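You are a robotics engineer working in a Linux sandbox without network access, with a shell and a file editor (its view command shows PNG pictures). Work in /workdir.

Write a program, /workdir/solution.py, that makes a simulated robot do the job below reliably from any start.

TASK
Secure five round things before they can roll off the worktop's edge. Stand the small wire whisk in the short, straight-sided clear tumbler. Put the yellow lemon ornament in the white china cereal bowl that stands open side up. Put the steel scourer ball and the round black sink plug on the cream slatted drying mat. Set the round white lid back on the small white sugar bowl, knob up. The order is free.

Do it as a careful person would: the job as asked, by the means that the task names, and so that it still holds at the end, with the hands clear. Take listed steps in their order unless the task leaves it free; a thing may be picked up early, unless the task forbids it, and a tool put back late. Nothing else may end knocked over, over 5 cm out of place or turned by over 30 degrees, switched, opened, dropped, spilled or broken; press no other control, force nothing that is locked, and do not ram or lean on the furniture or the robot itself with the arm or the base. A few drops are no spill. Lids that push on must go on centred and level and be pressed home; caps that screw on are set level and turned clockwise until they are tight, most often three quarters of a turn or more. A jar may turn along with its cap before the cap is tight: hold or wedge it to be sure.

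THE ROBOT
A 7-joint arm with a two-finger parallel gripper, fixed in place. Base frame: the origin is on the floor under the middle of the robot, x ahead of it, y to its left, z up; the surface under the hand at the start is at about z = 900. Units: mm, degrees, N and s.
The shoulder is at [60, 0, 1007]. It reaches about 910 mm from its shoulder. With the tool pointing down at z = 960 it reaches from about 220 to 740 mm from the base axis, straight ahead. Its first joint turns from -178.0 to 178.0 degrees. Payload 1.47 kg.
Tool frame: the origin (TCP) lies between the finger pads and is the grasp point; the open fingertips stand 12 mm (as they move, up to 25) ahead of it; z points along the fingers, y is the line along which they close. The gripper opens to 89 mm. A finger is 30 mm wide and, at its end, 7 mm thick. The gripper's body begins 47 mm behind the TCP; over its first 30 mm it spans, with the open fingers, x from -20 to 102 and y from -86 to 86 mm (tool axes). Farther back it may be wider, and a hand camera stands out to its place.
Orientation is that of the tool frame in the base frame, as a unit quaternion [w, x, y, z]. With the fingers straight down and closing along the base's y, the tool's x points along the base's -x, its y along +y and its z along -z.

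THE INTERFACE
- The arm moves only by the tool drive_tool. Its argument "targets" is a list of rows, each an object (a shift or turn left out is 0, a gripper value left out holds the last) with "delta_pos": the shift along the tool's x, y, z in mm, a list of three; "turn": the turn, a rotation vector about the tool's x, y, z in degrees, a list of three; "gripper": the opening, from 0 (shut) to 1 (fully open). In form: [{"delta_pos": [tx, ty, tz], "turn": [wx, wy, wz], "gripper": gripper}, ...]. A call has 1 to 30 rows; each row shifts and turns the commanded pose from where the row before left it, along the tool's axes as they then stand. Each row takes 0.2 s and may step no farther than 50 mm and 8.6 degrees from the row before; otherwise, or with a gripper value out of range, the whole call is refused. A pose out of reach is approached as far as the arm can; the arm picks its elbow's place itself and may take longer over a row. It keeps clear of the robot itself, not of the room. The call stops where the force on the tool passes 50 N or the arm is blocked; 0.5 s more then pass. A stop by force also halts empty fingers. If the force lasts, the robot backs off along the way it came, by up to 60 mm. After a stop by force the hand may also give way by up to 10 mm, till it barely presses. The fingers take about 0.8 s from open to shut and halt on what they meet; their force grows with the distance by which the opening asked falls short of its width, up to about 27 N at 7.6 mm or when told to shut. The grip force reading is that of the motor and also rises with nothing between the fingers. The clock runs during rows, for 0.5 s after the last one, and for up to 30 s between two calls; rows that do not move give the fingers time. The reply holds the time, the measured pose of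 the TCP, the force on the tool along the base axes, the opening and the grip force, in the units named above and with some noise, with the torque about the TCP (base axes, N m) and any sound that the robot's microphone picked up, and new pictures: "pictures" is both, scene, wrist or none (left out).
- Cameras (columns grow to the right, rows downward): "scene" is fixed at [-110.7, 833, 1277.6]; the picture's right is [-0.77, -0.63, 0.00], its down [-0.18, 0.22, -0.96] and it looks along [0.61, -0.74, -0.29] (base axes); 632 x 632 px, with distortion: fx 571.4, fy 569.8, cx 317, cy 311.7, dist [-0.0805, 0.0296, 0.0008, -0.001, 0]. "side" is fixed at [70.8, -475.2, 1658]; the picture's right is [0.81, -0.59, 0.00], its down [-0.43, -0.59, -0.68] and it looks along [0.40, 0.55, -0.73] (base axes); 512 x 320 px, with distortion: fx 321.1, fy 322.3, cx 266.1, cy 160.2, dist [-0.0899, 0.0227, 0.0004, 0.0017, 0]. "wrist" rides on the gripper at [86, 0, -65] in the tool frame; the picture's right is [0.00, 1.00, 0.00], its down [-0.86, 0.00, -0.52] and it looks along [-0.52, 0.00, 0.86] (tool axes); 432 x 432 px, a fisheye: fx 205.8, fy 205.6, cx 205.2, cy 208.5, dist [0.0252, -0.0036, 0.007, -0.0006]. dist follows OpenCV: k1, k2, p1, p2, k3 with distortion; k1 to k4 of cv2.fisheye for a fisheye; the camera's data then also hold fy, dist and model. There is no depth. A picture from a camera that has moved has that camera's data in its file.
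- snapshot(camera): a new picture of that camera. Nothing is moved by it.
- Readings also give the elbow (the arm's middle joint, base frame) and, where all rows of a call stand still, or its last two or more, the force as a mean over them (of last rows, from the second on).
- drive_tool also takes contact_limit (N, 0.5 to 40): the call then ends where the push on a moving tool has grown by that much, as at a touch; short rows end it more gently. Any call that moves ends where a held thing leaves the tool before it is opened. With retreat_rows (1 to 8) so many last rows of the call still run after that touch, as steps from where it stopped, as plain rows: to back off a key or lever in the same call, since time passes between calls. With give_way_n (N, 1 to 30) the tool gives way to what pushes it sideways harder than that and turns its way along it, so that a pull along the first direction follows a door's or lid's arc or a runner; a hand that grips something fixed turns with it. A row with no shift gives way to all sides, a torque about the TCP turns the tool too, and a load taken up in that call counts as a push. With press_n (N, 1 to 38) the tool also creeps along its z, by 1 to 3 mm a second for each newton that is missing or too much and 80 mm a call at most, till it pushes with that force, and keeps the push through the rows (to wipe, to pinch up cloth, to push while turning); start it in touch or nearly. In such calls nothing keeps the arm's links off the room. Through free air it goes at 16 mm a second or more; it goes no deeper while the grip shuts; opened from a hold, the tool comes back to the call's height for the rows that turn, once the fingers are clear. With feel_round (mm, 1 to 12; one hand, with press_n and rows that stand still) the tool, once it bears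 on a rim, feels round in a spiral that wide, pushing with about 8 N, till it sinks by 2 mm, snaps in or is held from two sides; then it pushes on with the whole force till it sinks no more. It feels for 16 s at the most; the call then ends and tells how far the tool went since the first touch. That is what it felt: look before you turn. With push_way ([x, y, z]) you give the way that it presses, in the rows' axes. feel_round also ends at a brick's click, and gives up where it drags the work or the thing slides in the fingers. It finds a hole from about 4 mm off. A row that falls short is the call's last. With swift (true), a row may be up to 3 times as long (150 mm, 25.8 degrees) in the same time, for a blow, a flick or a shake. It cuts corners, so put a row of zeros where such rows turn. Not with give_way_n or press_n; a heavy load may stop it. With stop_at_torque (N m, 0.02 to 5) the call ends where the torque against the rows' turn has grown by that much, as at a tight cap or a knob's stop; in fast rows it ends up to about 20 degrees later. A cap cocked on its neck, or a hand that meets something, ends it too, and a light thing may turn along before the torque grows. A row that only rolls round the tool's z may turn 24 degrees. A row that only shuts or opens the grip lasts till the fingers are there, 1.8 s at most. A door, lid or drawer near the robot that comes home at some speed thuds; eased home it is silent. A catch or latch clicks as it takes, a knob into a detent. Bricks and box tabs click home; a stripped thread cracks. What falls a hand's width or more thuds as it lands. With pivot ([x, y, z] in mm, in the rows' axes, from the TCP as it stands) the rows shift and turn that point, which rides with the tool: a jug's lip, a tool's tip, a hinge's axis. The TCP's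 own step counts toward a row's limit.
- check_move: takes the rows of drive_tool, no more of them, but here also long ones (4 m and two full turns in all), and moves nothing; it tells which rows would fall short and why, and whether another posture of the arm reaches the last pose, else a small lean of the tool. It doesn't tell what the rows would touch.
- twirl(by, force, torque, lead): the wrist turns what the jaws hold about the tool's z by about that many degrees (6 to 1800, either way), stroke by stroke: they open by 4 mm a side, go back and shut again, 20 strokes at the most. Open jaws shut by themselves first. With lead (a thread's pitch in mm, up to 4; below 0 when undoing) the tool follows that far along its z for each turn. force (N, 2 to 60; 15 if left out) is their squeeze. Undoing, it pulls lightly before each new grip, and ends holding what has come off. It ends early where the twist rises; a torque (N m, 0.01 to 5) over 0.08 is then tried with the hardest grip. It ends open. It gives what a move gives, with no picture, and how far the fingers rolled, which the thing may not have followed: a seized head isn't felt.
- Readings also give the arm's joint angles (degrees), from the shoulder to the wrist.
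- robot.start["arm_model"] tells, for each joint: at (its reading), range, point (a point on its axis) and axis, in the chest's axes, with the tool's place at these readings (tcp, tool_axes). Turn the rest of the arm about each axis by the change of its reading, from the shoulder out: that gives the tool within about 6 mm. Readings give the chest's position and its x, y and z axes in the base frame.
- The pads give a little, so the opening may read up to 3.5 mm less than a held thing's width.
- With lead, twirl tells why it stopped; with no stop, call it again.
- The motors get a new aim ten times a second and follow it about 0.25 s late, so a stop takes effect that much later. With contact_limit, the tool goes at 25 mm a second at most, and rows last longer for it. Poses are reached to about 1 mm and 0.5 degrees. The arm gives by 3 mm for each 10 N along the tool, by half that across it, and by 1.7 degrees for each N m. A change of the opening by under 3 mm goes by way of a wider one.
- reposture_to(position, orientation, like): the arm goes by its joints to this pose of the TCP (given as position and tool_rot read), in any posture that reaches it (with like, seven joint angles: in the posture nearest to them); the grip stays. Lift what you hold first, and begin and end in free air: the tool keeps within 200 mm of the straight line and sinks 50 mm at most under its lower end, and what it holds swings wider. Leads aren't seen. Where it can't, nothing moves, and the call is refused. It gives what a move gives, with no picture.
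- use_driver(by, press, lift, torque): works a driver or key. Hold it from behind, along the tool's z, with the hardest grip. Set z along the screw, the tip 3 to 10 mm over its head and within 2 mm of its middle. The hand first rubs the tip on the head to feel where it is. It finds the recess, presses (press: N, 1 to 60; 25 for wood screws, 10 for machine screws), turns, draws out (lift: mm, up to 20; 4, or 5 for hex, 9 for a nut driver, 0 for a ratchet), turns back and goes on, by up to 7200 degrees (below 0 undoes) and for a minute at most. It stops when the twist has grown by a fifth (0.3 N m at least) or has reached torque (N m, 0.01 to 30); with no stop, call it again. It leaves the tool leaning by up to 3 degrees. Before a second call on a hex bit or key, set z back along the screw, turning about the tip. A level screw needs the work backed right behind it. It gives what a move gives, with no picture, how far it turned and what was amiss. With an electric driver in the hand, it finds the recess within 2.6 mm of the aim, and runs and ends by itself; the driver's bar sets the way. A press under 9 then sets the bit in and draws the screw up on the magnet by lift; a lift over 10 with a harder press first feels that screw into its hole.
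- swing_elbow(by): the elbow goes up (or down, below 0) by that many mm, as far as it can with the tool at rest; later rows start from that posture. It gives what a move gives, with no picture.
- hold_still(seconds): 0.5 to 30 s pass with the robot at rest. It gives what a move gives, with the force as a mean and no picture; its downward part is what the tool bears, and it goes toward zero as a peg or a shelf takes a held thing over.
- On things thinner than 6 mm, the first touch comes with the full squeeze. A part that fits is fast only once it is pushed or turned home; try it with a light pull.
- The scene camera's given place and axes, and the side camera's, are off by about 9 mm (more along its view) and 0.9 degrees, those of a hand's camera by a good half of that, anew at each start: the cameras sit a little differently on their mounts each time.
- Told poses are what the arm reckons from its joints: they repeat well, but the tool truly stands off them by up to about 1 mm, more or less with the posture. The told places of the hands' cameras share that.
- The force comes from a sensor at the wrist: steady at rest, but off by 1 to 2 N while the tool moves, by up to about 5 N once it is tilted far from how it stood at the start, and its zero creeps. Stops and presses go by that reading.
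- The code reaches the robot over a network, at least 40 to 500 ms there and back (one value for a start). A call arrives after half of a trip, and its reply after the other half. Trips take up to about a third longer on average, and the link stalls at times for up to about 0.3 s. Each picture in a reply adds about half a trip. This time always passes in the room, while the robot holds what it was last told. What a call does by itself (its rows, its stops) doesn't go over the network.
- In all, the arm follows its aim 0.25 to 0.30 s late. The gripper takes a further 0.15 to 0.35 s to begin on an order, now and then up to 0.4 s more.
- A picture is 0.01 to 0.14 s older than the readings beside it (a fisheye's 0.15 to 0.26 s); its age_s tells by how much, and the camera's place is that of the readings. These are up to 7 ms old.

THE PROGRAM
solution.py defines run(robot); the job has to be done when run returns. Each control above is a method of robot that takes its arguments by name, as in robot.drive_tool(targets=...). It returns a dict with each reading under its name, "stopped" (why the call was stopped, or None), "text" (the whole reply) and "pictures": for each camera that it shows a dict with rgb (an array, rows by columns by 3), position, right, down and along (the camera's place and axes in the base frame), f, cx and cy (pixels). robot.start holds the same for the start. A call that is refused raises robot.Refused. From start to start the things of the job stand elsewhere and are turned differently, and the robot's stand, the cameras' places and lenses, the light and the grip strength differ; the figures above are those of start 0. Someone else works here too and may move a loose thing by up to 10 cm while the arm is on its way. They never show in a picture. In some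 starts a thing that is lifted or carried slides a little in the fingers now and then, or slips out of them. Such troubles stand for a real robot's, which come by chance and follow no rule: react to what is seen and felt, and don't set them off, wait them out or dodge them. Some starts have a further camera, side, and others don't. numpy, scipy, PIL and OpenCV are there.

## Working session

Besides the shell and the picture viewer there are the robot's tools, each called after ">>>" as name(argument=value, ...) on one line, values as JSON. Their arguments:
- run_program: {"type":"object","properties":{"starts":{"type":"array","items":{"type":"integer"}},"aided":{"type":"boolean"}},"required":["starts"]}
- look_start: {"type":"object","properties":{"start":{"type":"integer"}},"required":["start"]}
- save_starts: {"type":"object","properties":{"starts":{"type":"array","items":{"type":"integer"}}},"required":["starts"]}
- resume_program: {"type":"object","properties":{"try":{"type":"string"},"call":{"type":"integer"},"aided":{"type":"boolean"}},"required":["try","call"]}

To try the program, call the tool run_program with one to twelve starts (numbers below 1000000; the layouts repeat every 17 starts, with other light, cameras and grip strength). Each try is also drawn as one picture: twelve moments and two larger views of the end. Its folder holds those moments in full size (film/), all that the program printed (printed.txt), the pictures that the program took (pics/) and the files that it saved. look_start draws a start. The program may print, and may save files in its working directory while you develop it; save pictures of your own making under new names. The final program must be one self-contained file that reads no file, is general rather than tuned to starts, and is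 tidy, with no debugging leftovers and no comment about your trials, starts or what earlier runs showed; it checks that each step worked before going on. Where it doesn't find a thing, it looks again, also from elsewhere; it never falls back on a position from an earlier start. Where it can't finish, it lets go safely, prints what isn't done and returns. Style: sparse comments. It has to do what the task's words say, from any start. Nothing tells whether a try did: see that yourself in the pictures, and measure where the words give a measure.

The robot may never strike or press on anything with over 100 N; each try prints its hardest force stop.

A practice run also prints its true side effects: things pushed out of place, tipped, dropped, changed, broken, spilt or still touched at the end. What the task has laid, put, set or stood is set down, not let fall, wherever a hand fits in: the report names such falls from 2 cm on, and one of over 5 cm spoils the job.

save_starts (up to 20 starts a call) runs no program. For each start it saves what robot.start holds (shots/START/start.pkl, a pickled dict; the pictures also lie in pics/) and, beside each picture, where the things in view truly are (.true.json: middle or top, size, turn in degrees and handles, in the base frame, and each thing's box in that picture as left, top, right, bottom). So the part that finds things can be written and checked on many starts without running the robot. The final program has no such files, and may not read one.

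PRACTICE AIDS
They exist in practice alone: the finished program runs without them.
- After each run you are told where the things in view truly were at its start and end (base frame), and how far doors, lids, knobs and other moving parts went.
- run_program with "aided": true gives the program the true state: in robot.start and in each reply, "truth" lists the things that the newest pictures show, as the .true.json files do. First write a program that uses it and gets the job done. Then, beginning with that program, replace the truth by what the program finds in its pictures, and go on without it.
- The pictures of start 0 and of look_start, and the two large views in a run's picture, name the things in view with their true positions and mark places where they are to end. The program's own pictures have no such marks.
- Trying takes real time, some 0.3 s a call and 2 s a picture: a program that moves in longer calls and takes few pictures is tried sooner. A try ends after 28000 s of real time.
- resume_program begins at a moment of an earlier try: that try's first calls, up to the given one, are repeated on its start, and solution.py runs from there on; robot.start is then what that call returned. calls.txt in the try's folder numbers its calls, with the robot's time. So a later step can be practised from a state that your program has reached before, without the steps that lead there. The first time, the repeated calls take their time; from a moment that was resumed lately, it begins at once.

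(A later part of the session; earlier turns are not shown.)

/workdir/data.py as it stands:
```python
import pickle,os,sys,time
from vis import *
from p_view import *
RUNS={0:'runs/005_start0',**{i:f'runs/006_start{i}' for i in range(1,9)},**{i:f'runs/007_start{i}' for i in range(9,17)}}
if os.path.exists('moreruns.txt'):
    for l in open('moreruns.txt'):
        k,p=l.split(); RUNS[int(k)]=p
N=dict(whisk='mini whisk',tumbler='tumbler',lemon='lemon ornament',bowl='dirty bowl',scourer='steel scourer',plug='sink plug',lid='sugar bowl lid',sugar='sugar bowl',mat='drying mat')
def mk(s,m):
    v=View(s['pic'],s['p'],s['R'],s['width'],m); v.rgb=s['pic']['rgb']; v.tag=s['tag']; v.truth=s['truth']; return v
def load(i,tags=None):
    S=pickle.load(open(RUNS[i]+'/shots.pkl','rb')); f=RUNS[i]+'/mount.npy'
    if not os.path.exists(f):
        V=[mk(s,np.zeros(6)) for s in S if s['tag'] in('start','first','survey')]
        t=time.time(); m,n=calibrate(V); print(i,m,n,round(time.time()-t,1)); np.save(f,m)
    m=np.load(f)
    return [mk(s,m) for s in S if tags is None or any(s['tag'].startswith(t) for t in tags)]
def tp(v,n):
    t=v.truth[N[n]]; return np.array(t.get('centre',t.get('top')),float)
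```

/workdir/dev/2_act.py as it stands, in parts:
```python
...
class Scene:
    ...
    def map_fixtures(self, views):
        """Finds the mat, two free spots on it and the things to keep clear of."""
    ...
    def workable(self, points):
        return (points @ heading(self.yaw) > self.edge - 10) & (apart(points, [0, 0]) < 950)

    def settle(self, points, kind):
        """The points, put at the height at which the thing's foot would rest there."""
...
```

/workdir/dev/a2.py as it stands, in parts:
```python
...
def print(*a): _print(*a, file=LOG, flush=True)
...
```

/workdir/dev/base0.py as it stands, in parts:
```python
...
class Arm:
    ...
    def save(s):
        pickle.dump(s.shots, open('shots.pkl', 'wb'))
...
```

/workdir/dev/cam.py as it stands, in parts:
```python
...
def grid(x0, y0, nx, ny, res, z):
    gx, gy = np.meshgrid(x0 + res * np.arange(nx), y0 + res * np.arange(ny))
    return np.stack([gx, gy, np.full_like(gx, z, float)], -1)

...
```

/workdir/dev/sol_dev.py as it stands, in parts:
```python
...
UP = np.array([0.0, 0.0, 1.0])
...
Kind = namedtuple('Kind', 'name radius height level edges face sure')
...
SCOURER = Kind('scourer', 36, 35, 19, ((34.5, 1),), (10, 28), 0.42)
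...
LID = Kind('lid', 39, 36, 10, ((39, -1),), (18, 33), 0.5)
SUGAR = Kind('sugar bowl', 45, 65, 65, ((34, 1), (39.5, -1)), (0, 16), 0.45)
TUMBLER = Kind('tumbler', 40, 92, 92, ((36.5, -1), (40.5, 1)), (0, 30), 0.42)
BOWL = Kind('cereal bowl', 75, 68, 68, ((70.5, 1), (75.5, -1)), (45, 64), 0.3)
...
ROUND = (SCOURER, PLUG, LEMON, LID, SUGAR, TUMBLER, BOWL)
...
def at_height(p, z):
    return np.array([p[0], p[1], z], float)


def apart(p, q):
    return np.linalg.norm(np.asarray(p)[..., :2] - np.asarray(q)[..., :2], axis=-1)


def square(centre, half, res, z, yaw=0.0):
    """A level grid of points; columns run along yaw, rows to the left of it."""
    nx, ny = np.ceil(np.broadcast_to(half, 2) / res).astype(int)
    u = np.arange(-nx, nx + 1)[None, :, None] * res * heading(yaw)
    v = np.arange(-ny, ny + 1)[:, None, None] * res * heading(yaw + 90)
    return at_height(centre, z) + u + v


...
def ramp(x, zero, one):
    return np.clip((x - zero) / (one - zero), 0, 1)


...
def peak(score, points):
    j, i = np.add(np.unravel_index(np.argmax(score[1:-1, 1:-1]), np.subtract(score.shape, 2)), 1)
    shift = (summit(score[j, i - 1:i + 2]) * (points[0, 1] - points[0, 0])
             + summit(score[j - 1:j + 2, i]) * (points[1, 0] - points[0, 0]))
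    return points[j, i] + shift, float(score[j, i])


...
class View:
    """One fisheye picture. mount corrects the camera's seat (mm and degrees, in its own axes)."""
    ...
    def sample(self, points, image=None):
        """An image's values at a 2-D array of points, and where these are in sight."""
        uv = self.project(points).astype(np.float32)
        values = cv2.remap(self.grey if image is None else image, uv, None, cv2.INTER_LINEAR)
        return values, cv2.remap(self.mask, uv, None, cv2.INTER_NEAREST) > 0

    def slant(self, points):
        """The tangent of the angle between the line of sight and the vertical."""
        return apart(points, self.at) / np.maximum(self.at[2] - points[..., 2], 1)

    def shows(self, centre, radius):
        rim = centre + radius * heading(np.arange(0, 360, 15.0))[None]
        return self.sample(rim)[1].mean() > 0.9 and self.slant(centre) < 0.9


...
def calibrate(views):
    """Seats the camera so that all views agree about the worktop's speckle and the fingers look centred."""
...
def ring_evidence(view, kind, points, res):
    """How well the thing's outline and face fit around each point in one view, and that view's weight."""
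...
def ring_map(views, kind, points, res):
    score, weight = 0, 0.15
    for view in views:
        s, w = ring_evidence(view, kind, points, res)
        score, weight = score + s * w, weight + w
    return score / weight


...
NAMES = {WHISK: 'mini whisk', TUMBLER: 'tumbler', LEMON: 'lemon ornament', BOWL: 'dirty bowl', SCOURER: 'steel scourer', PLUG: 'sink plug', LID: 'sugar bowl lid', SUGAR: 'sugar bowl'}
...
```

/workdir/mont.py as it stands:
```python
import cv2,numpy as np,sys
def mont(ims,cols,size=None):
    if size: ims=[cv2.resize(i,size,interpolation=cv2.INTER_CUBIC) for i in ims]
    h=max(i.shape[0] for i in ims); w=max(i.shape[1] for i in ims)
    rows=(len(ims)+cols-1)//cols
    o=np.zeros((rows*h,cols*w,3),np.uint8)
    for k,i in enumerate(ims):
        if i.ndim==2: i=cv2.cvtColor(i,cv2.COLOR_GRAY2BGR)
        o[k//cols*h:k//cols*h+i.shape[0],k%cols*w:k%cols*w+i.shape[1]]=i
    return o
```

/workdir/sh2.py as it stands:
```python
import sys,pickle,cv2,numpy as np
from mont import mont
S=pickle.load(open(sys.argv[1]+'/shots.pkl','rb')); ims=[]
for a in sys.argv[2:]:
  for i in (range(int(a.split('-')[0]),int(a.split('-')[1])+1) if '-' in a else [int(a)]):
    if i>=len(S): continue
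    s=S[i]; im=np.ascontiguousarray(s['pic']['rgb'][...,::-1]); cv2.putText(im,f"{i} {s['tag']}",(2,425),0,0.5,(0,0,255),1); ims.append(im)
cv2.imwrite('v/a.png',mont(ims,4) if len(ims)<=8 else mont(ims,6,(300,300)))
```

```bash
cd /workdir && awk '/^== whisk/{f=1} f' runs/009_start22/log.txt | cut -c1-230 | head -60
```

```text
== whisk 216.8
SEARCH whisk None
  candidate 0.2 [ 782. -538.  906.] off [ 305. -845.]
 go 237.5 [ 685.8 -466.3 1127.8] err [0.2 1.  2.9] 0.2 F [0.2, -0.1, 0.3] w 88.3 0.0 J [-23, 47, -36, 39, 31, 63, -9] 
 go 239.8 [ 685.8 -466.3 1050. ] err [-0.9 -0.8 -0.5] 0.2 F [-0.1, 0.1, 0.2] w 88.3 0.1 J [-15, 44, -38, 61, 34, 48, -15] 
 shot 27 search_whisk/overlook
  whisk 0.22 0.24 [ 774.4 -534.4  906. ] 339.0 off [ 297.4 -841.4]
 go 245.0 [ 663.1 -469.3 1049.8] err [-0.1 -0.4 -0.2] 0.2 F [-0.5, -0.5, -0.7] w 88.3 0.1 J [-28, 51, -30, 39, 35, 71, -28] 
 go 245.8 [ 663.1 -469.3 1048.7] err [ 0.2 -0.4  0.5] 0.1 F [0.1, 0.4, 0.1] w 88.3 0.1 J [-28, 51, -30, 39, 35, 70, -28] 
 shot 28 pick_whisk
  whisk 0.2 0.24 [ 773.5 -534.6  906. ] 339.0 off [ 296.5 -841.6]
 grip 26 25.6 0.2 
 go 253.0 [ 728.2 -517.2  953.7] err [ 0.3  0.  11.3] 0.4 F [1.8, -0.9, 10.0] w 25.6 0.2 J [-30, 58, -20, 48, 48, 36, -43] 
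 shot 29 pick_whisk
 whisk pre 45 0.24 [ 1.  -0.7  6. ]
 go 255.4 [ 728.2 -517.2  920.7] err [ 0.2  0.1 44. ] 0.3 F [0.2, 0.1, 0.4] w 25.6 0.1 J [-30, 58, -20, 48, 47, 36, -43] stopped in row 3: the force on the tool changed by as much as was asked; the commanded pose now lies on the r
SETBACK the fingers did not get down beside the whisk
 go 257.0 [ 723.7 -513.4 1054.7] err [-1.7 -0.2  0.3] 0.4 F [0.0, 0.2, 0.2] w 25.6 0.2 J [-32, 56, -23, 39, 43, 47, -35] 
 grip 89 88.8 0.1 
== whisk 258.7
 go 260.4 [ 662.1 -469.4 1054.8] err [-1.  -0.8  0.3] 0.6 F [0.1, 0.4, 0.3] w 88.8 0.1 J [-29, 49, -28, 41, 33, 69, -28] 
 go 261.3 [ 662.1 -469.4 1048.7] err [-0.  -0.  -0.4] 0.1 F [0.6, 0.2, 0.0] w 88.8 0.1 J [-29, 50, -28, 41, 32, 69, -28] 
 shot 30 pick_whisk
  whisk 0.21 0.24 [ 773.4 -534.8  906. ] 339.0 off [ 296.4 -841.8]
 grip 16 16.0 0.2 
 go 268.8 [ 728.1 -517.4  953.7] err [ 1.7  1.7 17.6] 0.4 F [2.8, 1.0, 15.8] w 16.0 0.1 J [-31, 58, -18, 48, 45, 36, -42] 
SETBACK the hand was stopped on its way
 go 270.4 [ 725.  -512.  1061.3] err [ -1.2  -2.1 -18. ] 0.2 F [0.4, 0.4, 0.5] w 16.0 0.1 J [-32, 55, -20, 41, 41, 45, -36] 
 grip 89 88.8 0.0 
== whisk 272.1
 go 273.3 [ 723.8 -514.1 1048.7] err [-0.1  0.3 -0.4] 0.1 F [0.3, 0.2, -0.4] w 88.8 0.0 J [-32, 55, -20, 40, 41, 46, -35] 
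 go 274.6 [ 662.  -469.6 1048.7] err [ 0.2  0.4 -0.2] 0.3 F [0.5, -0.3, 0.0] w 88.8 0.1 J [-30, 49, -25, 41, 30, 69, -27] 
 shot 31 pick_whisk
  whisk 0.22 0.24 [ 773.3 -534.3  906. ] 338.0 off [ 296.3 -841.3]
 grip 16 15.5 0.0 
 go 281.6 [ 728.4 -516.2  953.7] err [ 0.3  0.8 17.6] 0.3 F [2.5, -0.1, 15.0] w 15.5 0.1 J [-29, 58, -20, 49, 46, 36, -41] 
SETBACK the hand was stopped on its way
 go 283.2 [ 723.9 -511.7 1061.3] err [ -1.5  -1.1 -17.8] 0.4 F [0.4, -0.2, 0.0] w 15.5 0.1 J [-30, 54, -22, 43, 42, 44, -35] 
 grip 89 88.8 0.1 
== whisk 285.1
 go 286.3 [ 722.4 -512.8 1048.7] err [0.4 0.2 0. ] 0.4 F [0.2, 0.2, -0.3] w 88.8 0.1 J [-31, 55, -22, 42, 42, 45, -35] 
 go 287.7 [ 664.7 -470.1 1048.7] err [ 0.  -0.5  1. ] 0.4 F [0.5, -0.2, 0.2] w 88.8 0.0 J [-29, 50, -27, 39, 32, 69, -26] 
 shot 32 pick_whisk
  whisk 0.21 0.25 [ 773.7 -534.6  906. ] 339.0 off [ 296.7 -841.6]
 grip 16 16.0 0.0 
 go 294.3 [ 728.5 -517.2  953.7] err [ 1.   1.  17.7] 0.6 F [2.5, 0.4, 15.5] w 16.0 0.1 J [-31, 58, -17, 48, 44, 36, -41] 
SETBACK the hand was stopped on its way
 go 296.6 [ 722.4 -510.7 1061.4] err [ -1.1  -0.6 -18.5] 0.5 F [0.4, 0.1, 0.0] w 16.0 0.0 J [-30, 54, -22, 44, 44, 45, -37] 
 grip 89 88.8 0.0 
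== whisk 299.3
 go 300.5 [ 721.3 -511.3 1048.7] err [ 0.  -0.5  0.9] 0.1 F [0.1, -0.1, 0.2] w 88.8 0.0 J [-31, 54, -22, 42, 43, 46, -36] 
 go 302.0 [ 662.4 -469.4 1048.7] err [ 0.  -0.4  2.2] 0.3 F [-0.2, 0.3, 0.1] w 88.8 0.0 J [-29, 50, -28, 40, 32, 70, -27] 
 shot 33 pick_whisk
  whisk 0.2 0.23 [ 773.4 -534.6  906. ] 339.0 off [ 296.4 -841.6]
SEARCH whisk [ 773.72 -534.58  900.  ]
 go 306.0 [ 660.  -467.7 1060. ] err [-0.1 -0.2 -0.5] 0.3 F [-0.2, 0.2, -0.6] w 88.8 0.2 J [-29, 50, -28, 39, 32, 71, -27] 
 go 307.7 [ 677.7 -462.6 1060. ] err [-0.8  0.   0.4] 0.3 F [-0.1, 0.2, -0.2] w 88.8 0.1 J [-15, 41, -35, 63, 30, 47, -14] 
 shot 34 pick_whisk/search_whisk/overlook
  whisk 0.23 0.25 [ 774.1 -534.7  906. ] 339.0 off [ 297.1 -841.7]
 go 314.1 [ 660.4 -467.7 1060.1] err [ 1.   0.5 -0.1] 0.3 F [0.4, -0.1, -0.4] w 88.8 0.0 J [-29, 49, -27, 39, 31, 71, -27] 
```

```bash
cd /workdir && python sh2.py runs/009_start22 27 28 29 1 2 3 9 14
```

```text
(no output)
```

View /workdir/v/a.png

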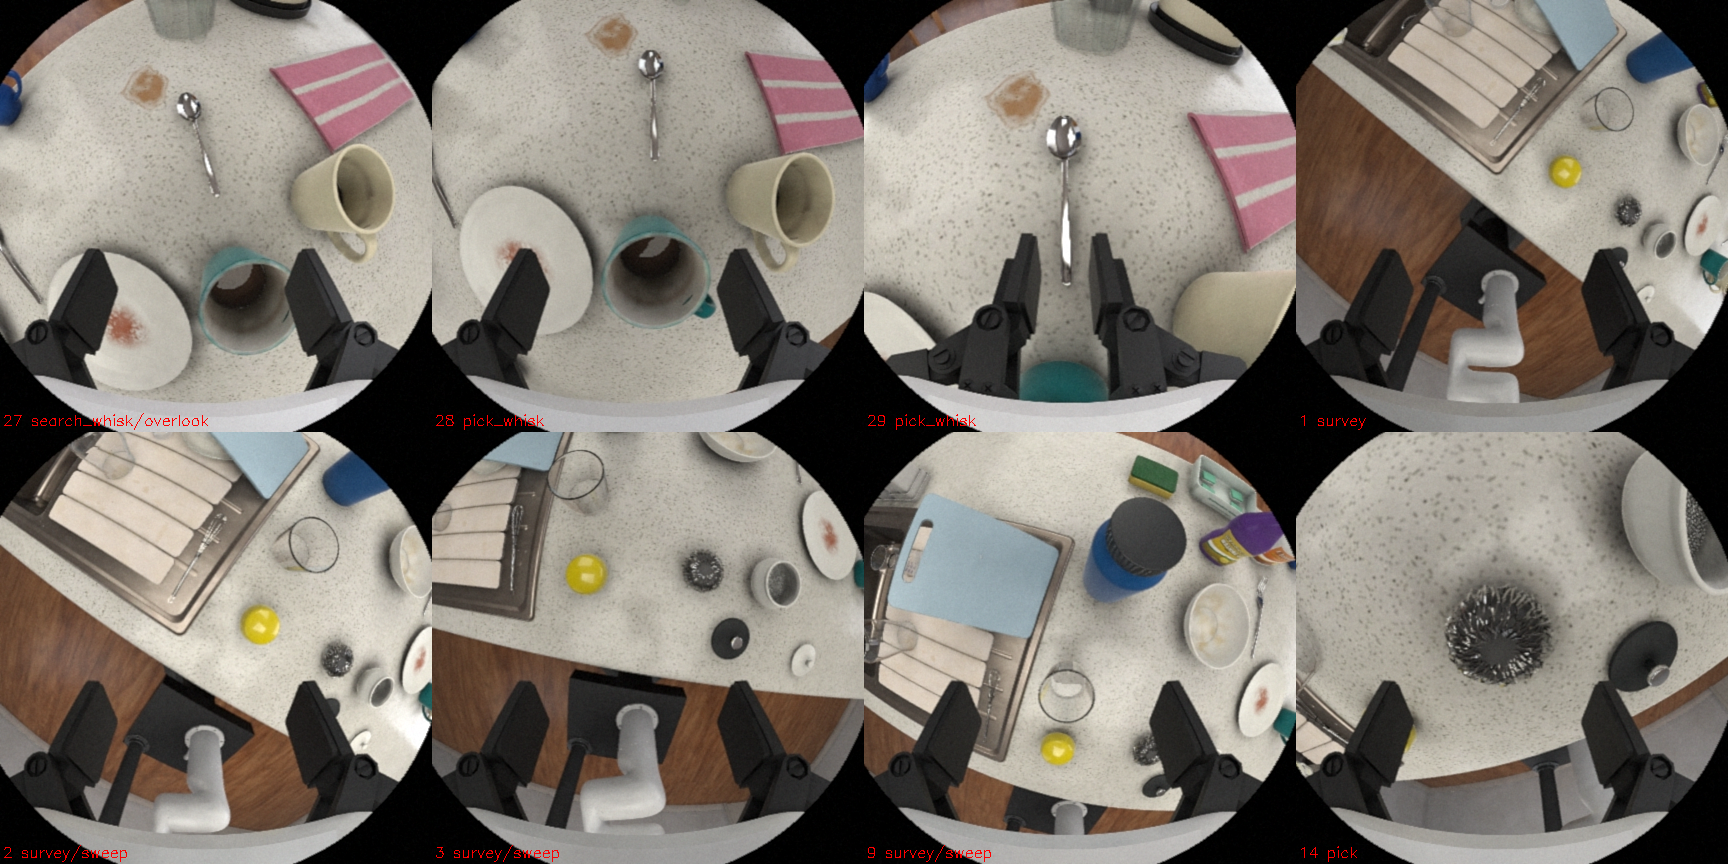

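```bash
cd /workdir && awk '/^== lid/{f=1} /^== whisk/{f=0} f' runs/009_start18/log.txt | cut -c1-135 | sed -n 8,52p; echo ======; grep -v "^ go" runs/009_start21/log.txt | grep -n -i "sugar" | cut -c1-120; awk '/^== lid/{f=1} /^== whisk/{f=0} f' runs/009_start21/log.txt | cut -c1-135 | grep -B7 -A7 SETBACK;  echo ======; awk '/^== scourer/{f=1} /^== sink/{f=0} f' runs/009_start22/log.txt | cut -c1-135 | grep -B7 -A9 SETBACK
```

```text
 go 152.1 [ 472.6  135.8 1002.5] err [-0.   0.1  0.1] 0.2 F [-0.3, 0.2, -0.3] w 49.6 0.1 J [69, -20, -45, 127, -18, 60, 14] 
 shot 21 pick
  close (array([473. , 135.8, 900. ]), 'off [0.  0.8]')
 go 153.9 [472.4 135.7 987.5] err [-0.5 -0.5  0.1] 0.2 F [-0.7, 0.1, -0.2] w 49.6 0.0 J [69, -20, -46, 129, -17, 58, 14] 
 go 156.2 [472.4 135.7 947.5] err [ 0.1 -0.2 -0.2] 0.2 F [-0.2, 0.1, -0.3] w 49.6 0.0 J [69, -16, -48, 133, -16, 50, 12] 
 grip 0 19.2 27.4 
 go 159.9 [472.4 135.6 972.4] err [ 0.2  0.3 -0.4] 0.1 F [-0.3, 0.2, -1.0] w 19.2 28.6 J [68, -18, -46, 130, -16, 55, 13] 
  true [473.0, 136.0, 943.0] 0 [925.0, 961.0]
 go 161.1 [ 472.5  135.7 1035.5] err [-0.1  0.1 -0.2] 0.1 F [-0.4, 0.2, -0.9] w 19.2 28.3 J [68, -21, -43, 122, -17, 66, 14] 
 go 162.9 [ 596.4   33.9 1035.5] err [1.  0.2 0.4] 0.1 F [-0.2, 0.2, -0.3] w 0.0 20.3 J [63, 11, -65, 101, 11, 66, -8] 
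SETBACK the lid slipped out
 grip 50 50.0 0.0 
 go 168.3 [ 596.7   34.  1125.6] err [-0.   0.3 -0.5] 0.1 F [-0.1, 0.3, -0.5] w 50.0 0.0 J [59, 12, -63, 85, 11, 81, -7] 
 grip 89 88.7 0.0 
== lid 170.0
 plan 8 0 21
 go 170.9 [ 597.1   34.4 1125.5] err [-0.4 -0.2 -0.5] 0.1 F [-0.4, 0.1, -0.4] w 88.7 0.1 J [59, 12, -63, 85, 11, 81, -7] 
 go 172.2 [ 597.1   34.4 1067.5] err [-0.1  0.3 -0. ] 0.1 F [-0.3, 0.1, -0.1] w 88.7 0.1 J [61, 9, -62, 96, 10, 71, -6] 
 shot 22 pick
  spot lid [594.8  30.4 900. ] off [-0.2  1.4]
 grip 50 50.0 0.1 
 go 176.1 [ 594.    30.4 1002.5] err [ 0.  -0.3 -0. ] 0.2 F [0.1, 0.2, -0.2] w 50.0 0.1 J [62, 11, -63, 106, 12, 61, -9] 
 shot 23 pick
  locate lid 0.5 [595.  30.] 1.0 off [0.4 0.6]
  close (array([595.1,  29.6, 900. ]), 'off [0.1 0.6]')
 go 178.0 [594.2  30.  987.5] err [-0.2 -0.2 -0.4] 0.1 F [-0.2, 0.0, -0.1] w 50.0 0.1 J [61, 12, -62, 108, 13, 58, -9] 
 go 180.3 [594.2  30.  947.5] err [0.  0.  0.5] 0.1 F [0.1, 0.4, -0.2] w 50.0 0.0 J [59, 15, -60, 112, 16, 53, -12] 
 grip 0 19.6 28.0 
 go 183.2 [594.2  30.  972.7] err [-0.2  0.   0.3] 0.1 F [-1.1, 0.1, -0.9] w 19.6 28.0 J [60, 12, -61, 109, 13, 56, -10] 
  true [595.0, 30.0, 943.0] 0 [925.0, 961.0]
 go 184.4 [ 594.1   30.  1036. ] err [-0.2  0.1  0.5] 0.1 F [-0.3, 0.4, -0.8] w 19.6 27.9 J [62, 9, -64, 102, 10, 66, -7] 
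 go 185.3 [ 596.5   33.9 1036. ] err [ 0.9 -0.   0.2] 0.2 F [0.2, 0.1, -0.4] w 19.6 27.9 J [62, 10, -63, 101, 11, 66, -8] 
 shot 24 place
  spot sugar bowl [678.1  38.3 900. ] off [0.1 1.3]
 place roll 0
 go 187.5 [ 677.1   38.2 1036.1] err [ 1.1 -0.8  0.2] 0.1 F [0.3, -0.4, -0.2] w 19.6 27.5 J [41, 31, -53, 77, 27, 75, -15] 
 go 188.8 [ 677.1   38.2 1020. ] err [-0.4  0.8 -0.2] 0.2 F [-0.2, 0.1, -0.6] w 19.6 27.8 J [43, 31, -55, 81, 28, 72, -16] 
 go 190.6 [677.1  38.2 996. ] err [ 0.1  0.4 16.5] 0.1 F [-0.3, 0.0, 0.0] w 19.6 27.0 J [43, 31, -54, 82, 28, 71, -16] stopped in row 6
 rest 6.5
  true [678.0, 39.0, 983.0] 0 [965.0, 1001.0]
 feel stopped in row 3: it sank and bears again, or is held from two sides; the commanded pose is now the measured one
 rest -0.2
 grip 34 33.2 0.0 
 go 196.7 [ 671.5   37.2 1033.5] err [ 0.4  0.1 -0.6] 0.0 F [-0.4, 0.3, -0.7] w 33.2 0.0 J [43, 29, -55, 80, 26, 73, -15] 
 grip 0 0.0 21.1 
======
18:  locate sugar bowl 0.37 [519. 342.]  off [0.2 1.1]
41:  locate sugar bowl 0.42 [519. 342.]  off [0.4 0.8]
117:SEARCH sugar bowl
126:  locate sugar bowl 0.41 [520. 342.]  off [0.5 0.8]
136:  locate sugar bowl 0.46 [519. 342.]  off [-0.1  1.2]
137:  spot sugar bowl [518.9 342.1 900. ] off [-0.1  1.1]
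162:  spot sugar bowl [519.9 341.8 900. ] off [0.9 0.8]
 go 312.8 [734.2  61.6 987.7] err [ 0.8  1.  -0.1] 0.2 F [0.3, -0.8, 0.0] w 49.6 0.0 J [140, -55, -101, 75, -61, 75, 28] 
 go 315.1 [734.2  61.6 947.7] err [ 0.2  0.8 -0.7] 0.1 F [0.2, -0.8, -0.2] w 49.6 0.1 J [139, -57, -103, 79, -63, 70, 30] 
 grip 0 19.6 27.9 
 go 318.5 [734.2  61.9 972.5] err [0.1 0.6 0. ] 0.2 F [0.2, -1.0, -0.6] w 19.6 27.6 J [139, -55, -102, 77, -61, 73, 29] 
  true [736.0, 63.0, 943.0] 0 [925.0, 961.0]
 go 319.9 [ 734.3   62.  1035. ] err [0.  0.2 0. ] 0.2 F [0.4, -1.0, -0.6] w 19.6 28.1 J [143, -52, -100, 68, -58, 80, 25] 
 go 322.9 [ 457.8  296.5 1035. ] err [ 17.8 -15.5  -0.1] 2.1 F [-0.3, -0.1, 0.3] w 0.0 21.5 J [126, -45, -70, 115, -51, 72, 35] stopped
SETBACK the lid slipped out
 grip 50 50.4 0.1 
 go 328.5 [ 475.6  281.  1124.9] err [ 2.7 -2.8 -0.8] 0.4 F [-0.1, -1.0, 0.0] w 50.4 0.1 J [128, -41, -65, 101, -45, 83, 30] 
 grip 89 88.4 0.0 
== lid 330.0
 plan 0 30 22
 go 332.1 [ 479.2  278.9 1124.7] err [ 2.2 -1.5 -0.4] 0.5 F [0.0, -0.6, -0.1] w 88.4 0.0 J [151, -41, -80, 79, -42, 104, -1] 
 go 333.4 [ 479.2  278.9 1067.5] err [ 1.3 -0.8 -0.4] 0.2 F [0.2, -0.7, -0.2] w 88.4 0.0 J [146, -45, -79, 91, -44, 96, 1] 
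======
 go 57.0 [489.6 -24.9 983.9] err [-0.1 -0.3 -0.5] 0.4 F [-0.3, 0.1, 0.1] w 88.8 0.1 J [26, -8, -28, 122, -4, 65, 34] 
 shot 11 pick
  close (array([488.3, -23.3, 900. ]), 'off [-4.7  3.7]')
 go 58.9 [489.6 -24.9 968.9] err [ 0.1  0.1 -0.1] 0.2 F [-0.5, 0.1, -0.7] w 88.8 0.1 J [26, -8, -28, 124, -4, 63, 33] 
 go 61.2 [489.6 -24.9 928.9] err [ 0.2  0.3 -0.3] 0.2 F [-0.2, -0.1, -0.1] w 88.8 0.0 J [26, -5, -28, 128, -3, 56, 32] 
 grip 40 43.5 10.2 
 go 64.6 [489.7 -24.8 953.8] err [ 0.4  0.1 -0.1] 0.0 F [-0.3, 0.1, -0.6] w 58.8 2.0 J [25, -7, -28, 126, -3, 60, 33] 
SETBACK the scourer slipped out
 grip 89 88.8 0.0 
 go 69.7 [ 489.8  -24.8 1043.8] err [-0.9  0.5  0.5] 0.1 F [-0.2, -0.1, -0.2] w 88.8 0.0 J [25, -10, -26, 114, -4, 75, 34] 
 grip 89 88.8 0.1 
== scourer 70.6
 plan 0 -30 2
 go 71.8 [ 489.5  -24.6 1048.9] err [0.4 0.2 0.8] 0.1 F [-0.1, -0.2, -0.1] w 88.8 0.1 J [25, -10, -26, 113, -4, 76, 34] 
 go 72.7 [ 489.5  -24.3 1048.9] err [-0.4 -0.   0.1] 0.4 F [-0.2, -0.4, -0.1] w 88.8 0.0 J [25, -11, -25, 114, -5, 75, 34] 
 shot 12 pick
  spot scourer [481.6 -11.3 900. ] off [-3.4  2.7]
```

```bash
cd /workdir && cat > ev.py <<'E'
import sys,pickle,time; sys.path.insert(0,'dev')
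from sol_dev import *
from mont import mont
def loadrun(d):
    S=pickle.load(open(d+'/shots.pkl','rb')); m=S[-1]['mount']; V=[]
    for s in S:
        v=View(s['pic'],s['p'],s['R'],s['width'],m,s.get('load')); v.tag=s['tag']; v.truth=s['truth']; v.rgb=s['pic']['rgb']; V.append(v)
    return V
def tpos(v,k):
    t=v.truth.get(NAMES[k]); return None if t is None else np.array(t.get('centre',t.get('top')),float)
def crop(v,c,half=70,res=0.7,yaw=0):
    pts=square(c,half,res,c[2],yaw); im,_=v.sample(pts,np.ascontiguousarray(v.rgb[...,::-1])); return im
E
python - <<'E'
from ev import *
V=loadrun('runs/009_start21'); ims=[]
c=at_height(tpos(V[9],SUGAR),965)
for i,v in enumerate(V):
    if v.shows(c,40):
        pts=square(c,60,2,965); s,w=ring_evidence(v,SUGAR,pts,2.0); n=len(pts)//2
        sc=s[n-2:n+3,n-2:n+3].max()
        im=crop(v,c); cv2.putText(im,f'{i} {sc:.2f} w{w[n,n]:.2f}',(2,14),0,0.5,(0,0,255),1); ims.append(im)
cv2.imwrite('v/a.png',mont(ims[:24],8))
E
```

```text
(no output)
```

View /workdir/v/a.png

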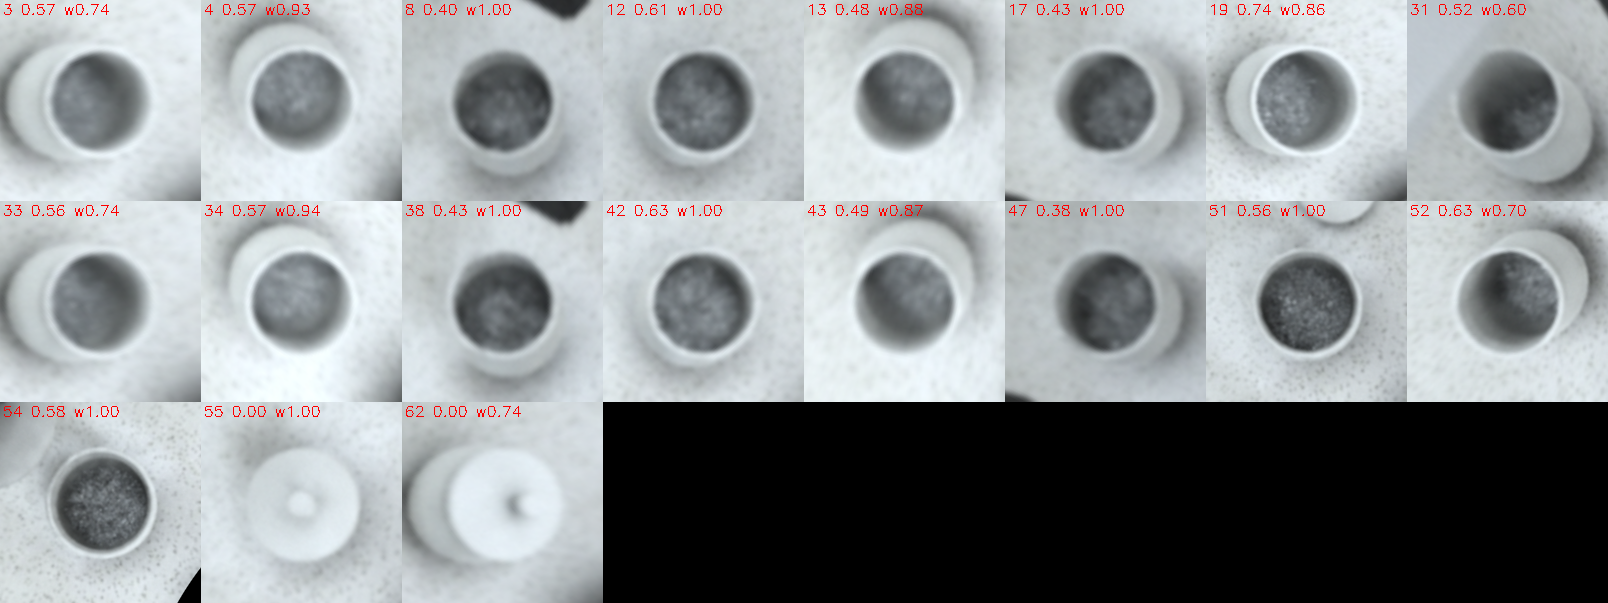

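```bash
cd /workdir && cat >> ev.py <<'E'
from data import RUNS
import glob,os
ALL=[RUNS[i] for i in range(17)]+sorted(d for d in glob.glob('runs/0*_start*') if int(d[5:8])>=8 and os.path.exists(d+'/shots.pkl'))
def loadrun(d):
    S=pickle.load(open(d+'/shots.pkl','rb')); V=[]
    if 'mount' in S[-1]: m=S[-1]['mount']
    else:
        f=d+'/mount2.npy'
        if not os.path.exists(f): np.save(f,calibrate([View(s['pic'],s['p'],s['R'],s['width'],np.zeros(6)) for s in S[:10]]))
        m=np.load(f)
    for s in S:
        v=View(s['pic'],s['p'],s['R'],s['width'],m,s.get('load')); v.tag=s['tag']; v.truth=s['truth']; v.rgb=s['pic']['rgb']; V.append(v)
    return V
def tfoot(v,k):
    t=v.truth.get(NAMES[k])
    if t is None: return None
    c=tpos(v,k); c[2]= 900 if k in (BOWL,SUGAR,TUMBLER) else t['top_z']-35 if k is SCOURER else t['foot_top_z'][0]
    return c
E
cat > t30.py <<'E'
from ev import *
from multiprocessing import Pool
cv2.setNumThreads(1)
def one(d):
    V=loadrun(d); sc=Scene(V[1:10]); sc.map_fixtures(V[1:10]); out=[]
    for k in ROUND:
        f=tfoot(V[9],k); s=ring_map(V[1:10],k,sc.settle(sc.grid,k)+k.level*UP,2.0)*sc.workable(sc.grid); near=apart(sc.grid,f)
        fs=s*(near>25); j=np.unravel_index(fs.argmax(),fs.shape)
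        out.append((d,-1,k.name,'survey',s[near<8].max(),fs.max(),sc.grid[j][:2].round()))
    for i,v in enumerate(V[10:70],10):
        if 'sweep' in v.tag or 'survey' in v.tag: continue
        for k in ROUND:
            f=tfoot(v,k)
            if f is None or f[2]>960 or 915<f[2]<955 or (k is SUGAR and tfoot(v,LID)[2]>940): continue
            if not (v.shows(f+k.level*UP,k.radius) and v.slant(f+k.level*UP)<0.6): continue
            pts=square(f,160,2.0,f[2]); s=ring_map([v],k,pts+k.level*UP,2.0)*sc.workable(pts); near=apart(pts,f)
            fs=s*(near>25); j=np.unravel_index(fs.argmax(),fs.shape)
            out.append((d,i,k.name,'close',s[near<8].max(),fs.max(),pts[j][:2].round()))
    return out
if __name__=='__main__':
    R=sum(Pool(2).map(one,ALL),[]); pickle.dump(R,open('t30.pkl','wb'))
    for k in ROUND:
        for m in ('survey','close'):
            r=[x for x in R if x[2]==k.name and x[3]==m]; t=np.array([x[4] for x in r]); f=np.array([x[5] for x in r])
            print(k.name.ljust(12),k.sure,m.ljust(7),len(r),'true',np.percentile(t,[0,2,10,50]).round(2),'false',np.percentile(f,[50,90,98,100]).round(2), [(x[0][5:],x[1]) for x in sorted(r,key=lambda x:x[4])[:2]],[(x[0][5:],x[1]) for x in sorted(r,key=lambda x:-x[5])[:1]])
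E
time OMP_NUM_THREADS=1 python t30.py
```

```text
multiprocessing.pool.RemoteTraceback: 
"""
Traceback (most recent call last):
  File "/workdir/t30.py", line 7, in one
    f=tfoot(V[9],k); s=ring_map(V[1:10],k,sc.settle(sc.grid,k)+k.level*UP,2.0)*sc.workable(sc.grid); near=apart(sc.grid,f)
  File "/workdir/ev.py", line 29, in tfoot
    c=tpos(v,k); c[2]= 900 if k in (BOWL,SUGAR,TUMBLER) else t['top_z']-35 if k is SCOURER else t['foot_top_z'][0]
                                                             ~^^^^^^^^^
KeyError: 'top_z'
"""

The above exception was the direct cause of the following exception:

Traceback (most recent call last):
  File "/workdir/t30.py", line 21, in <module>
    R=sum(Pool(2).map(one,ALL),[]); pickle.dump(R,open('t30.pkl','wb'))
          ~~~~~~~~~~~^^^^^^^^^
KeyError: 'top_z'

real	0m33.259s
user	0m59.265s
sys	0m5.384s
```

```bash
cd /workdir && sed -i "s/t\['top_z'\]-35 if k is SCOURER/c[2]-17.5 if k is SCOURER/" ev.py && sed -i "s/if f is None or f\[2\]>960/if f is None or f[2]<890 or f[2]>960/" t30.py && time OMP_NUM_THREADS=1 python t30.py
```

```text
scourer      0.42 survey  23 true [0.48 0.52 0.6  0.68] false [0.25 0.3  0.32 0.33] [('009_start21', -1), ('006_start4', -1)] [('006_start4', -1)]
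scourer      0.42 close   151 true [0.4  0.53 0.58 0.68] false [0.22 0.3  0.35 0.44] [('009_start21', 21), ('009_start21', 57)] [('006_start6', 10)]
sink plug    0.42 survey  23 true [0.57 0.57 0.63 0.64] false [0.3  0.35 0.37 0.37] [('009_start18', -1), ('006_start7', -1)] [('006_start2', -1)]
sink plug    0.42 close   155 true [0.55 0.57 0.64 0.78] false [0.14 0.21 0.27 0.39] [('006_start7', 50), ('005_start0', 61)] [('006_start6', 22)]
lemon        0.4 survey  23 true [0.73 0.74 0.74 0.78] false [0.08 0.11 0.15 0.16] [('009_start21', -1), ('007_start10', -1)] [('006_start8', -1)]
lemon        0.4 close   184 true [0.57 0.58 0.6  0.68] false [0.12 0.16 0.2  0.25] [('008_start3', 65), ('008_start3', 41)] [('009_start22', 22)]
lid          0.5 survey  23 true [0.7  0.72 0.74 0.83] false [0.36 0.39 0.41 0.41] [('006_start3', -1), ('007_start10', -1)] [('009_start21', -1)]
lid          0.5 close   154 true [0.23 0.24 0.35 0.62] false [0.31 0.36 0.46 0.61] [('008_start3', 64), ('008_start3', 44)] [('006_start7', 49)]
sugar bowl   0.45 survey  23 true [0.37 0.42 0.53 0.64] false [0.21 0.25 0.3  0.31] [('009_start21', -1), ('007_start10', -1)] [('006_start1', -1)]
sugar bowl   0.45 close   6 true [0.49 0.49 0.51 0.65] false [0.17 0.25 0.28 0.28] [('009_start21', 51), ('006_start6', 12)] [('007_start10', 20)]
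tumbler      0.42 survey  23 true [0.5  0.51 0.52 0.64] false [0.16 0.19 0.21 0.21] [('009_start20', -1), ('007_start16', -1)] [('006_start8', -1)]
tumbler      0.42 close   61 true [0.44 0.45 0.5  0.63] false [0.18 0.25 0.36 0.43] [('007_start13', 15), ('007_start9', 20)] [('006_start8', 60)]
cereal bowl  0.3 survey  23 true [0.47 0.49 0.54 0.61] false [0.1  0.12 0.12 0.12] [('009_start21', -1), ('006_start3', -1)] [('007_start16', -1)]
cereal bowl  0.3 close   73 true [0.29 0.35 0.38 0.53] false [0.12 0.14 0.14 0.15] [('006_start3', 34), ('006_start8', 34)] [('008_start3', 55)]
real	3m26.817s
user	6m19.897s
sys	0m16.190s
```

```bash
cd /workdir && cat > t31.py <<'E'
from ev import *
# cache of views that show the lid (on the worktop or seated)
out=[]
for d in ALL:
    V=loadrun(d); n=0
    for i,v in enumerate(V[10:70],10):
        f=tfoot(v,LID)
        if f is None or 'sweep' in v.tag or f[2]<890 or f[2]>960 or 915<f[2]<955: continue
        if v.shows(f+10*UP,39) and v.slant(f+10*UP)<0.7:
            n+=1
            if d.endswith('008_start3') and i>30: continue
            v.log=v.log.astype(np.float32); out.append((d,i,f,v))
pickle.dump(out,open('lid.pkl','wb')); print(len(out))
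E
python t31.py; cat > t32.py <<'E'
from ev import *
L=pickle.load(open('lid.pkl','rb')); R=[]
for d,i,f,v in L:
    pts=square(f,160,2.0,f[2]); s=ring_map([v],LID,pts+10*UP,2.0); near=apart(pts,f); fs=s*(near>25); j=np.unravel_index(fs.argmax(),fs.shape)
    R.append((s[near<8].max(),fs.max(),d,i,f,v,pts[j]))
for seat in (0,1):
    r=[x for x in R if (x[4][2]>930)==seat]; print(seat,len(r),np.percentile([x[0] for x in r],[0,2,10,50]).round(2),np.percentile([x[1] for x in r],[50,90,98,100]).round(2))
ims=[]
for t,fa,d,i,f,v,q in sorted([x for x in R if x[4][2]<930],key=lambda x:x[0])[:8]+sorted([x for x in R if x[4][2]>930],key=lambda x:x[0])[:8]:
    im=crop(v,f+10*UP); cv2.putText(im,f'{d[5:]} {i} {t:.2f}',(2,14),0,0.45,(0,0,255),1); ims.append(im)
for t,fa,d,i,f,v,q in sorted(R,key=lambda x:-x[1])[:16]:
    im=crop(v,q+10*UP); cv2.putText(im,f'{d[5:]} {i} F{fa:.2f}',(2,14),0,0.45,(0,0,255),1); ims.append(im)
cv2.imwrite('v/a.png',mont(ims,8))
E
python t32.py
```

```text
122
0 68 [0.24 0.29 0.48 0.67] [0.31 0.35 0.38 0.39]
1 54 [0.28 0.33 0.4  0.62] [0.32 0.4  0.61 0.67]
```

View /workdir/v/a.png

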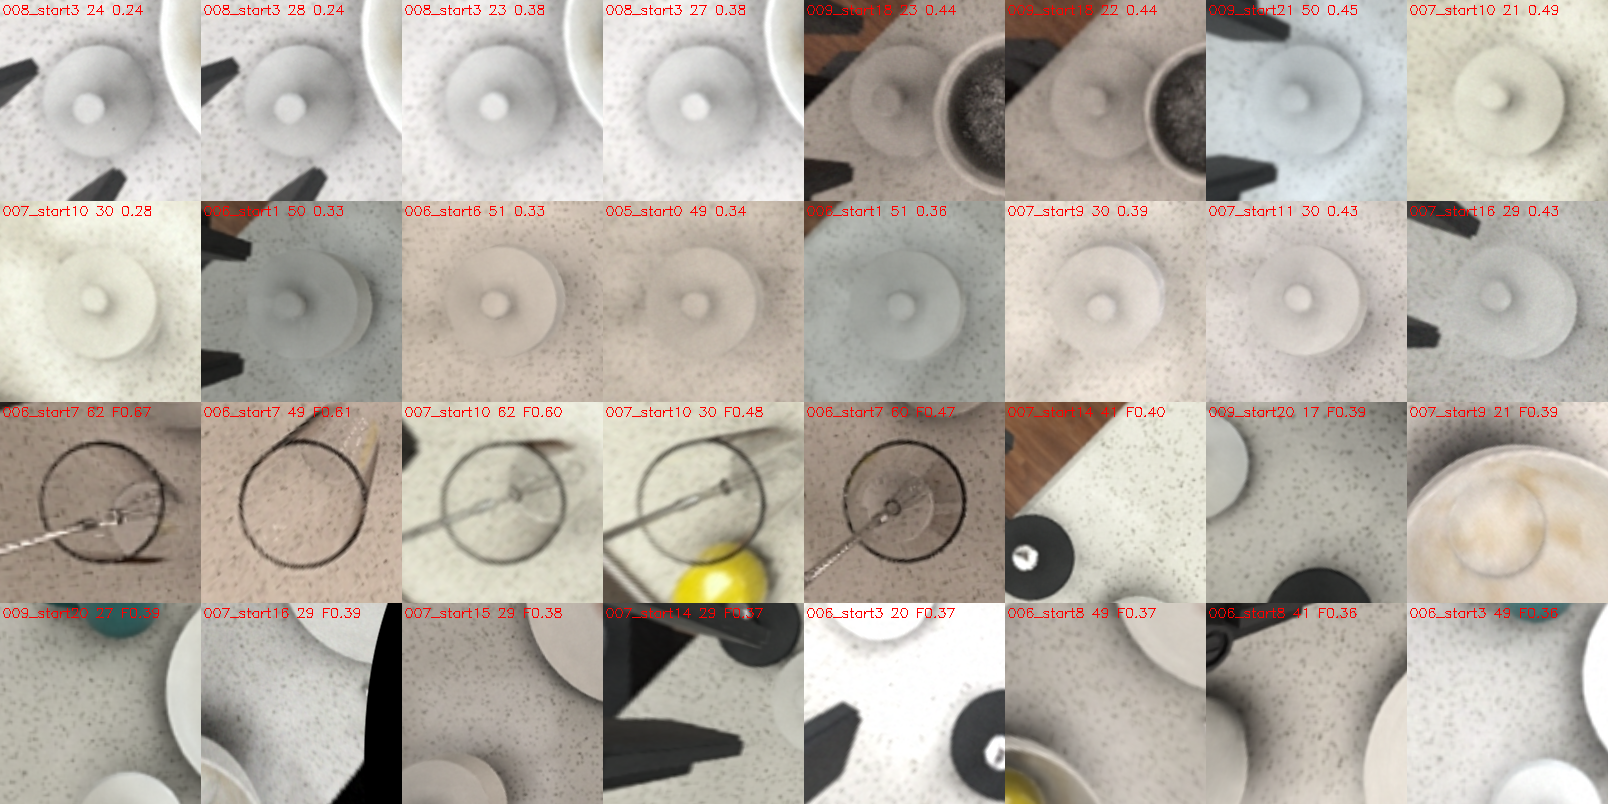

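```bash
cd /workdir && cat > t33.py <<'E'
from ev import *
import sol_dev
L=pickle.load(open('lid.pkl','rb'))
old=sol_dev.face_cue
def fc(kind,grey,colour,yellow,rough):
    if kind.name in('knob','lid2'): return ramp(grey,-0.6,-0.35)*ramp(colour,0.45,0.25)
    return old(kind,grey,colour,yellow,rough)
sol_dev.face_cue=fc
LID2=LID._replace(name='lid2')
for rad,lev in ((9,35),(10,35),(10,33),(11,33)):
    KN=Kind('knob',10,0,lev,((rad,-1),),(0,7),0); R=[]
    for d,i,f,v in L:
        pts=square(f,160,2.0,f[2]); a=ring_map([v],LID2,pts+10*UP,2.0).clip(0); b=ring_map([v],KN,pts+lev*UP,2.0).clip(0); near=apart(pts,f)
        row=[]
        for s in (a,b,(a+b)/2,np.sqrt(a*b)): row+=[s[near<8].max(),(s*(near>25)).max()]
        p1=square(f,52,1,f[2]); a=ring_map([v],LID2,p1+10*UP,1).clip(0); b=ring_map([v],KN,p1+lev*UP,1).clip(0); m=apart(p1,f)<7
        row+=[apart(peak(s*m,p1)[0],f) for s in (a,b,np.sqrt(a*b))]
        R.append(row)
    R=np.array(R); print(rad,lev)
    for j,n in enumerate(('rim','knob','mean','geo')): print('  ',n,np.percentile(R[:,2*j],[0,2,10,50]).round(2),np.percentile(R[:,2*j+1],[50,90,98,100]).round(2))
    print('   err',np.percentile(R[:,8:],[50,90,100],0).T.round(1).tolist())
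E
python t33.py
```

```text
9 35
   rim [0.28 0.34 0.46 0.67] [0.32 0.38 0.67 0.76]
   knob [0.1  0.15 0.26 0.54] [0.46 0.53 0.8  0.82]
   mean [0.25 0.31 0.4  0.57] [0.28 0.32 0.4  0.41]
   geo [0.17 0.25 0.37 0.56] [0.26 0.3  0.32 0.33]
   err [[1.3, 2.9, 5.0], [1.7, 3.4, 4.2], [1.4, 2.8, 3.9]]
10 35
   rim [0.28 0.34 0.46 0.67] [0.32 0.38 0.67 0.76]
   knob [0.06 0.11 0.18 0.34] [0.46 0.54 0.8  0.85]
   mean [0.18 0.25 0.32 0.48] [0.27 0.33 0.4  0.42]
   geo [0.16 0.18 0.27 0.44] [0.26 0.3  0.33 0.34]
   err [[1.3, 2.9, 5.0], [2.0, 3.9, 6.1], [1.5, 3.1, 4.7]]
10 33
   rim [0.28 0.34 0.46 0.67] [0.32 0.38 0.67 0.76]
   knob [0.07 0.1  0.17 0.36] [0.46 0.54 0.79 0.85]
   mean [0.19 0.25 0.32 0.49] [0.27 0.32 0.4  0.42]
   geo [0.14 0.19 0.27 0.46] [0.26 0.3  0.32 0.32]
   err [[1.3, 2.9, 5.0], [1.8, 4.2, 6.0], [1.4, 3.3, 4.8]]
11 33
   rim [0.28 0.34 0.46 0.67] [0.32 0.38 0.67 0.76]
   knob [0.03 0.06 0.1  0.23] [0.46 0.53 0.79 0.86]
   mean [0.14 0.19 0.26 0.4 ] [0.27 0.32 0.42 0.43]
   geo [0.1  0.12 0.17 0.34] [0.26 0.31 0.32 0.32]
   err [[1.3, 2.9, 5.0], [3.2, 5.8, 6.2], [2.3, 4.5, 6.0]]
```

```bash
cd /workdir && sed -i 's/for rad,lev in .*/for rad,lev in ((8.5,35),(8,35),(7.5,35),(8,32),(8,37)):/' t33.py && python t33.py | grep -v rim
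```

```text
8.5 35
   knob [0.1  0.21 0.34 0.6 ] [0.46 0.54 0.76 0.8 ]
   mean [0.26 0.33 0.44 0.6 ] [0.28 0.32 0.39 0.4 ]
   geo [0.17 0.29 0.4  0.59] [0.26 0.3  0.32 0.34]
   err [[1.3, 2.9, 5.0], [1.8, 3.5, 4.5], [1.4, 2.9, 3.9]]
8 35
   knob [0.19 0.26 0.41 0.65] [0.47 0.53 0.71 0.78]
   mean [0.29 0.35 0.46 0.62] [0.28 0.32 0.38 0.39]
   geo [0.25 0.33 0.44 0.62] [0.27 0.3  0.32 0.35]
   err [[1.3, 2.9, 5.0], [2.0, 3.9, 4.8], [1.4, 2.9, 4.0]]
7.5 35
   knob [0.21 0.3  0.48 0.66] [0.47 0.54 0.7  0.76]
   mean [0.3  0.36 0.48 0.62] [0.28 0.33 0.38 0.38]
   geo [0.28 0.34 0.46 0.62] [0.27 0.31 0.33 0.35]
   err [[1.3, 2.9, 5.0], [2.2, 4.1, 5.8], [1.5, 3.0, 4.2]]
8 32
   knob [0.2  0.29 0.44 0.65] [0.47 0.53 0.68 0.78]
   mean [0.32 0.39 0.5  0.64] [0.28 0.33 0.38 0.39]
   geo [0.3  0.37 0.47 0.63] [0.27 0.31 0.32 0.36]
   err [[1.3, 2.9, 5.0], [1.4, 3.2, 4.4], [1.3, 2.5, 4.4]]
8 37
   knob [0.16 0.26 0.41 0.65] [0.47 0.54 0.72 0.79]
   mean [0.26 0.31 0.41 0.59] [0.28 0.33 0.39 0.4 ]
   geo [0.2  0.26 0.38 0.57] [0.27 0.31 0.33 0.35]
   err [[1.3, 2.9, 5.0], [2.6, 4.5, 5.8], [1.6, 3.2, 4.4]]
```

```bash
cd /workdir && sed -i 's/for rad,lev in .*/for rad,lev in ((8,30),(7.5,31),(7,31),(8.5,31)):/' t33.py && python t33.py | grep -v "rim\|mean"
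```

```text
8 30
   knob [0.21 0.29 0.46 0.66] [0.47 0.54 0.71 0.78]
   geo [0.31 0.4  0.49 0.63] [0.27 0.31 0.33 0.36]
   err [[1.3, 2.9, 5.0], [1.7, 3.0, 5.2], [1.5, 2.6, 5.0]]
7.5 31
   knob [0.2  0.33 0.48 0.66] [0.47 0.54 0.66 0.77]
   geo [0.3  0.39 0.5  0.63] [0.27 0.31 0.33 0.36]
   err [[1.3, 2.9, 5.0], [1.7, 3.3, 5.1], [1.4, 2.7, 4.7]]
7 31
   knob [0.19 0.34 0.5  0.64] [0.48 0.54 0.63 0.76]
   geo [0.28 0.41 0.5  0.61] [0.27 0.32 0.33 0.38]
   err [[1.3, 2.9, 5.0], [1.9, 3.8, 5.3], [1.4, 2.9, 4.6]]
8.5 31
   knob [0.16 0.24 0.39 0.63] [0.46 0.53 0.74 0.79]
   geo [0.27 0.36 0.46 0.62] [0.26 0.3  0.32 0.36]
   err [[1.3, 2.9, 5.0], [1.4, 2.8, 4.6], [1.3, 2.6, 4.7]]
```

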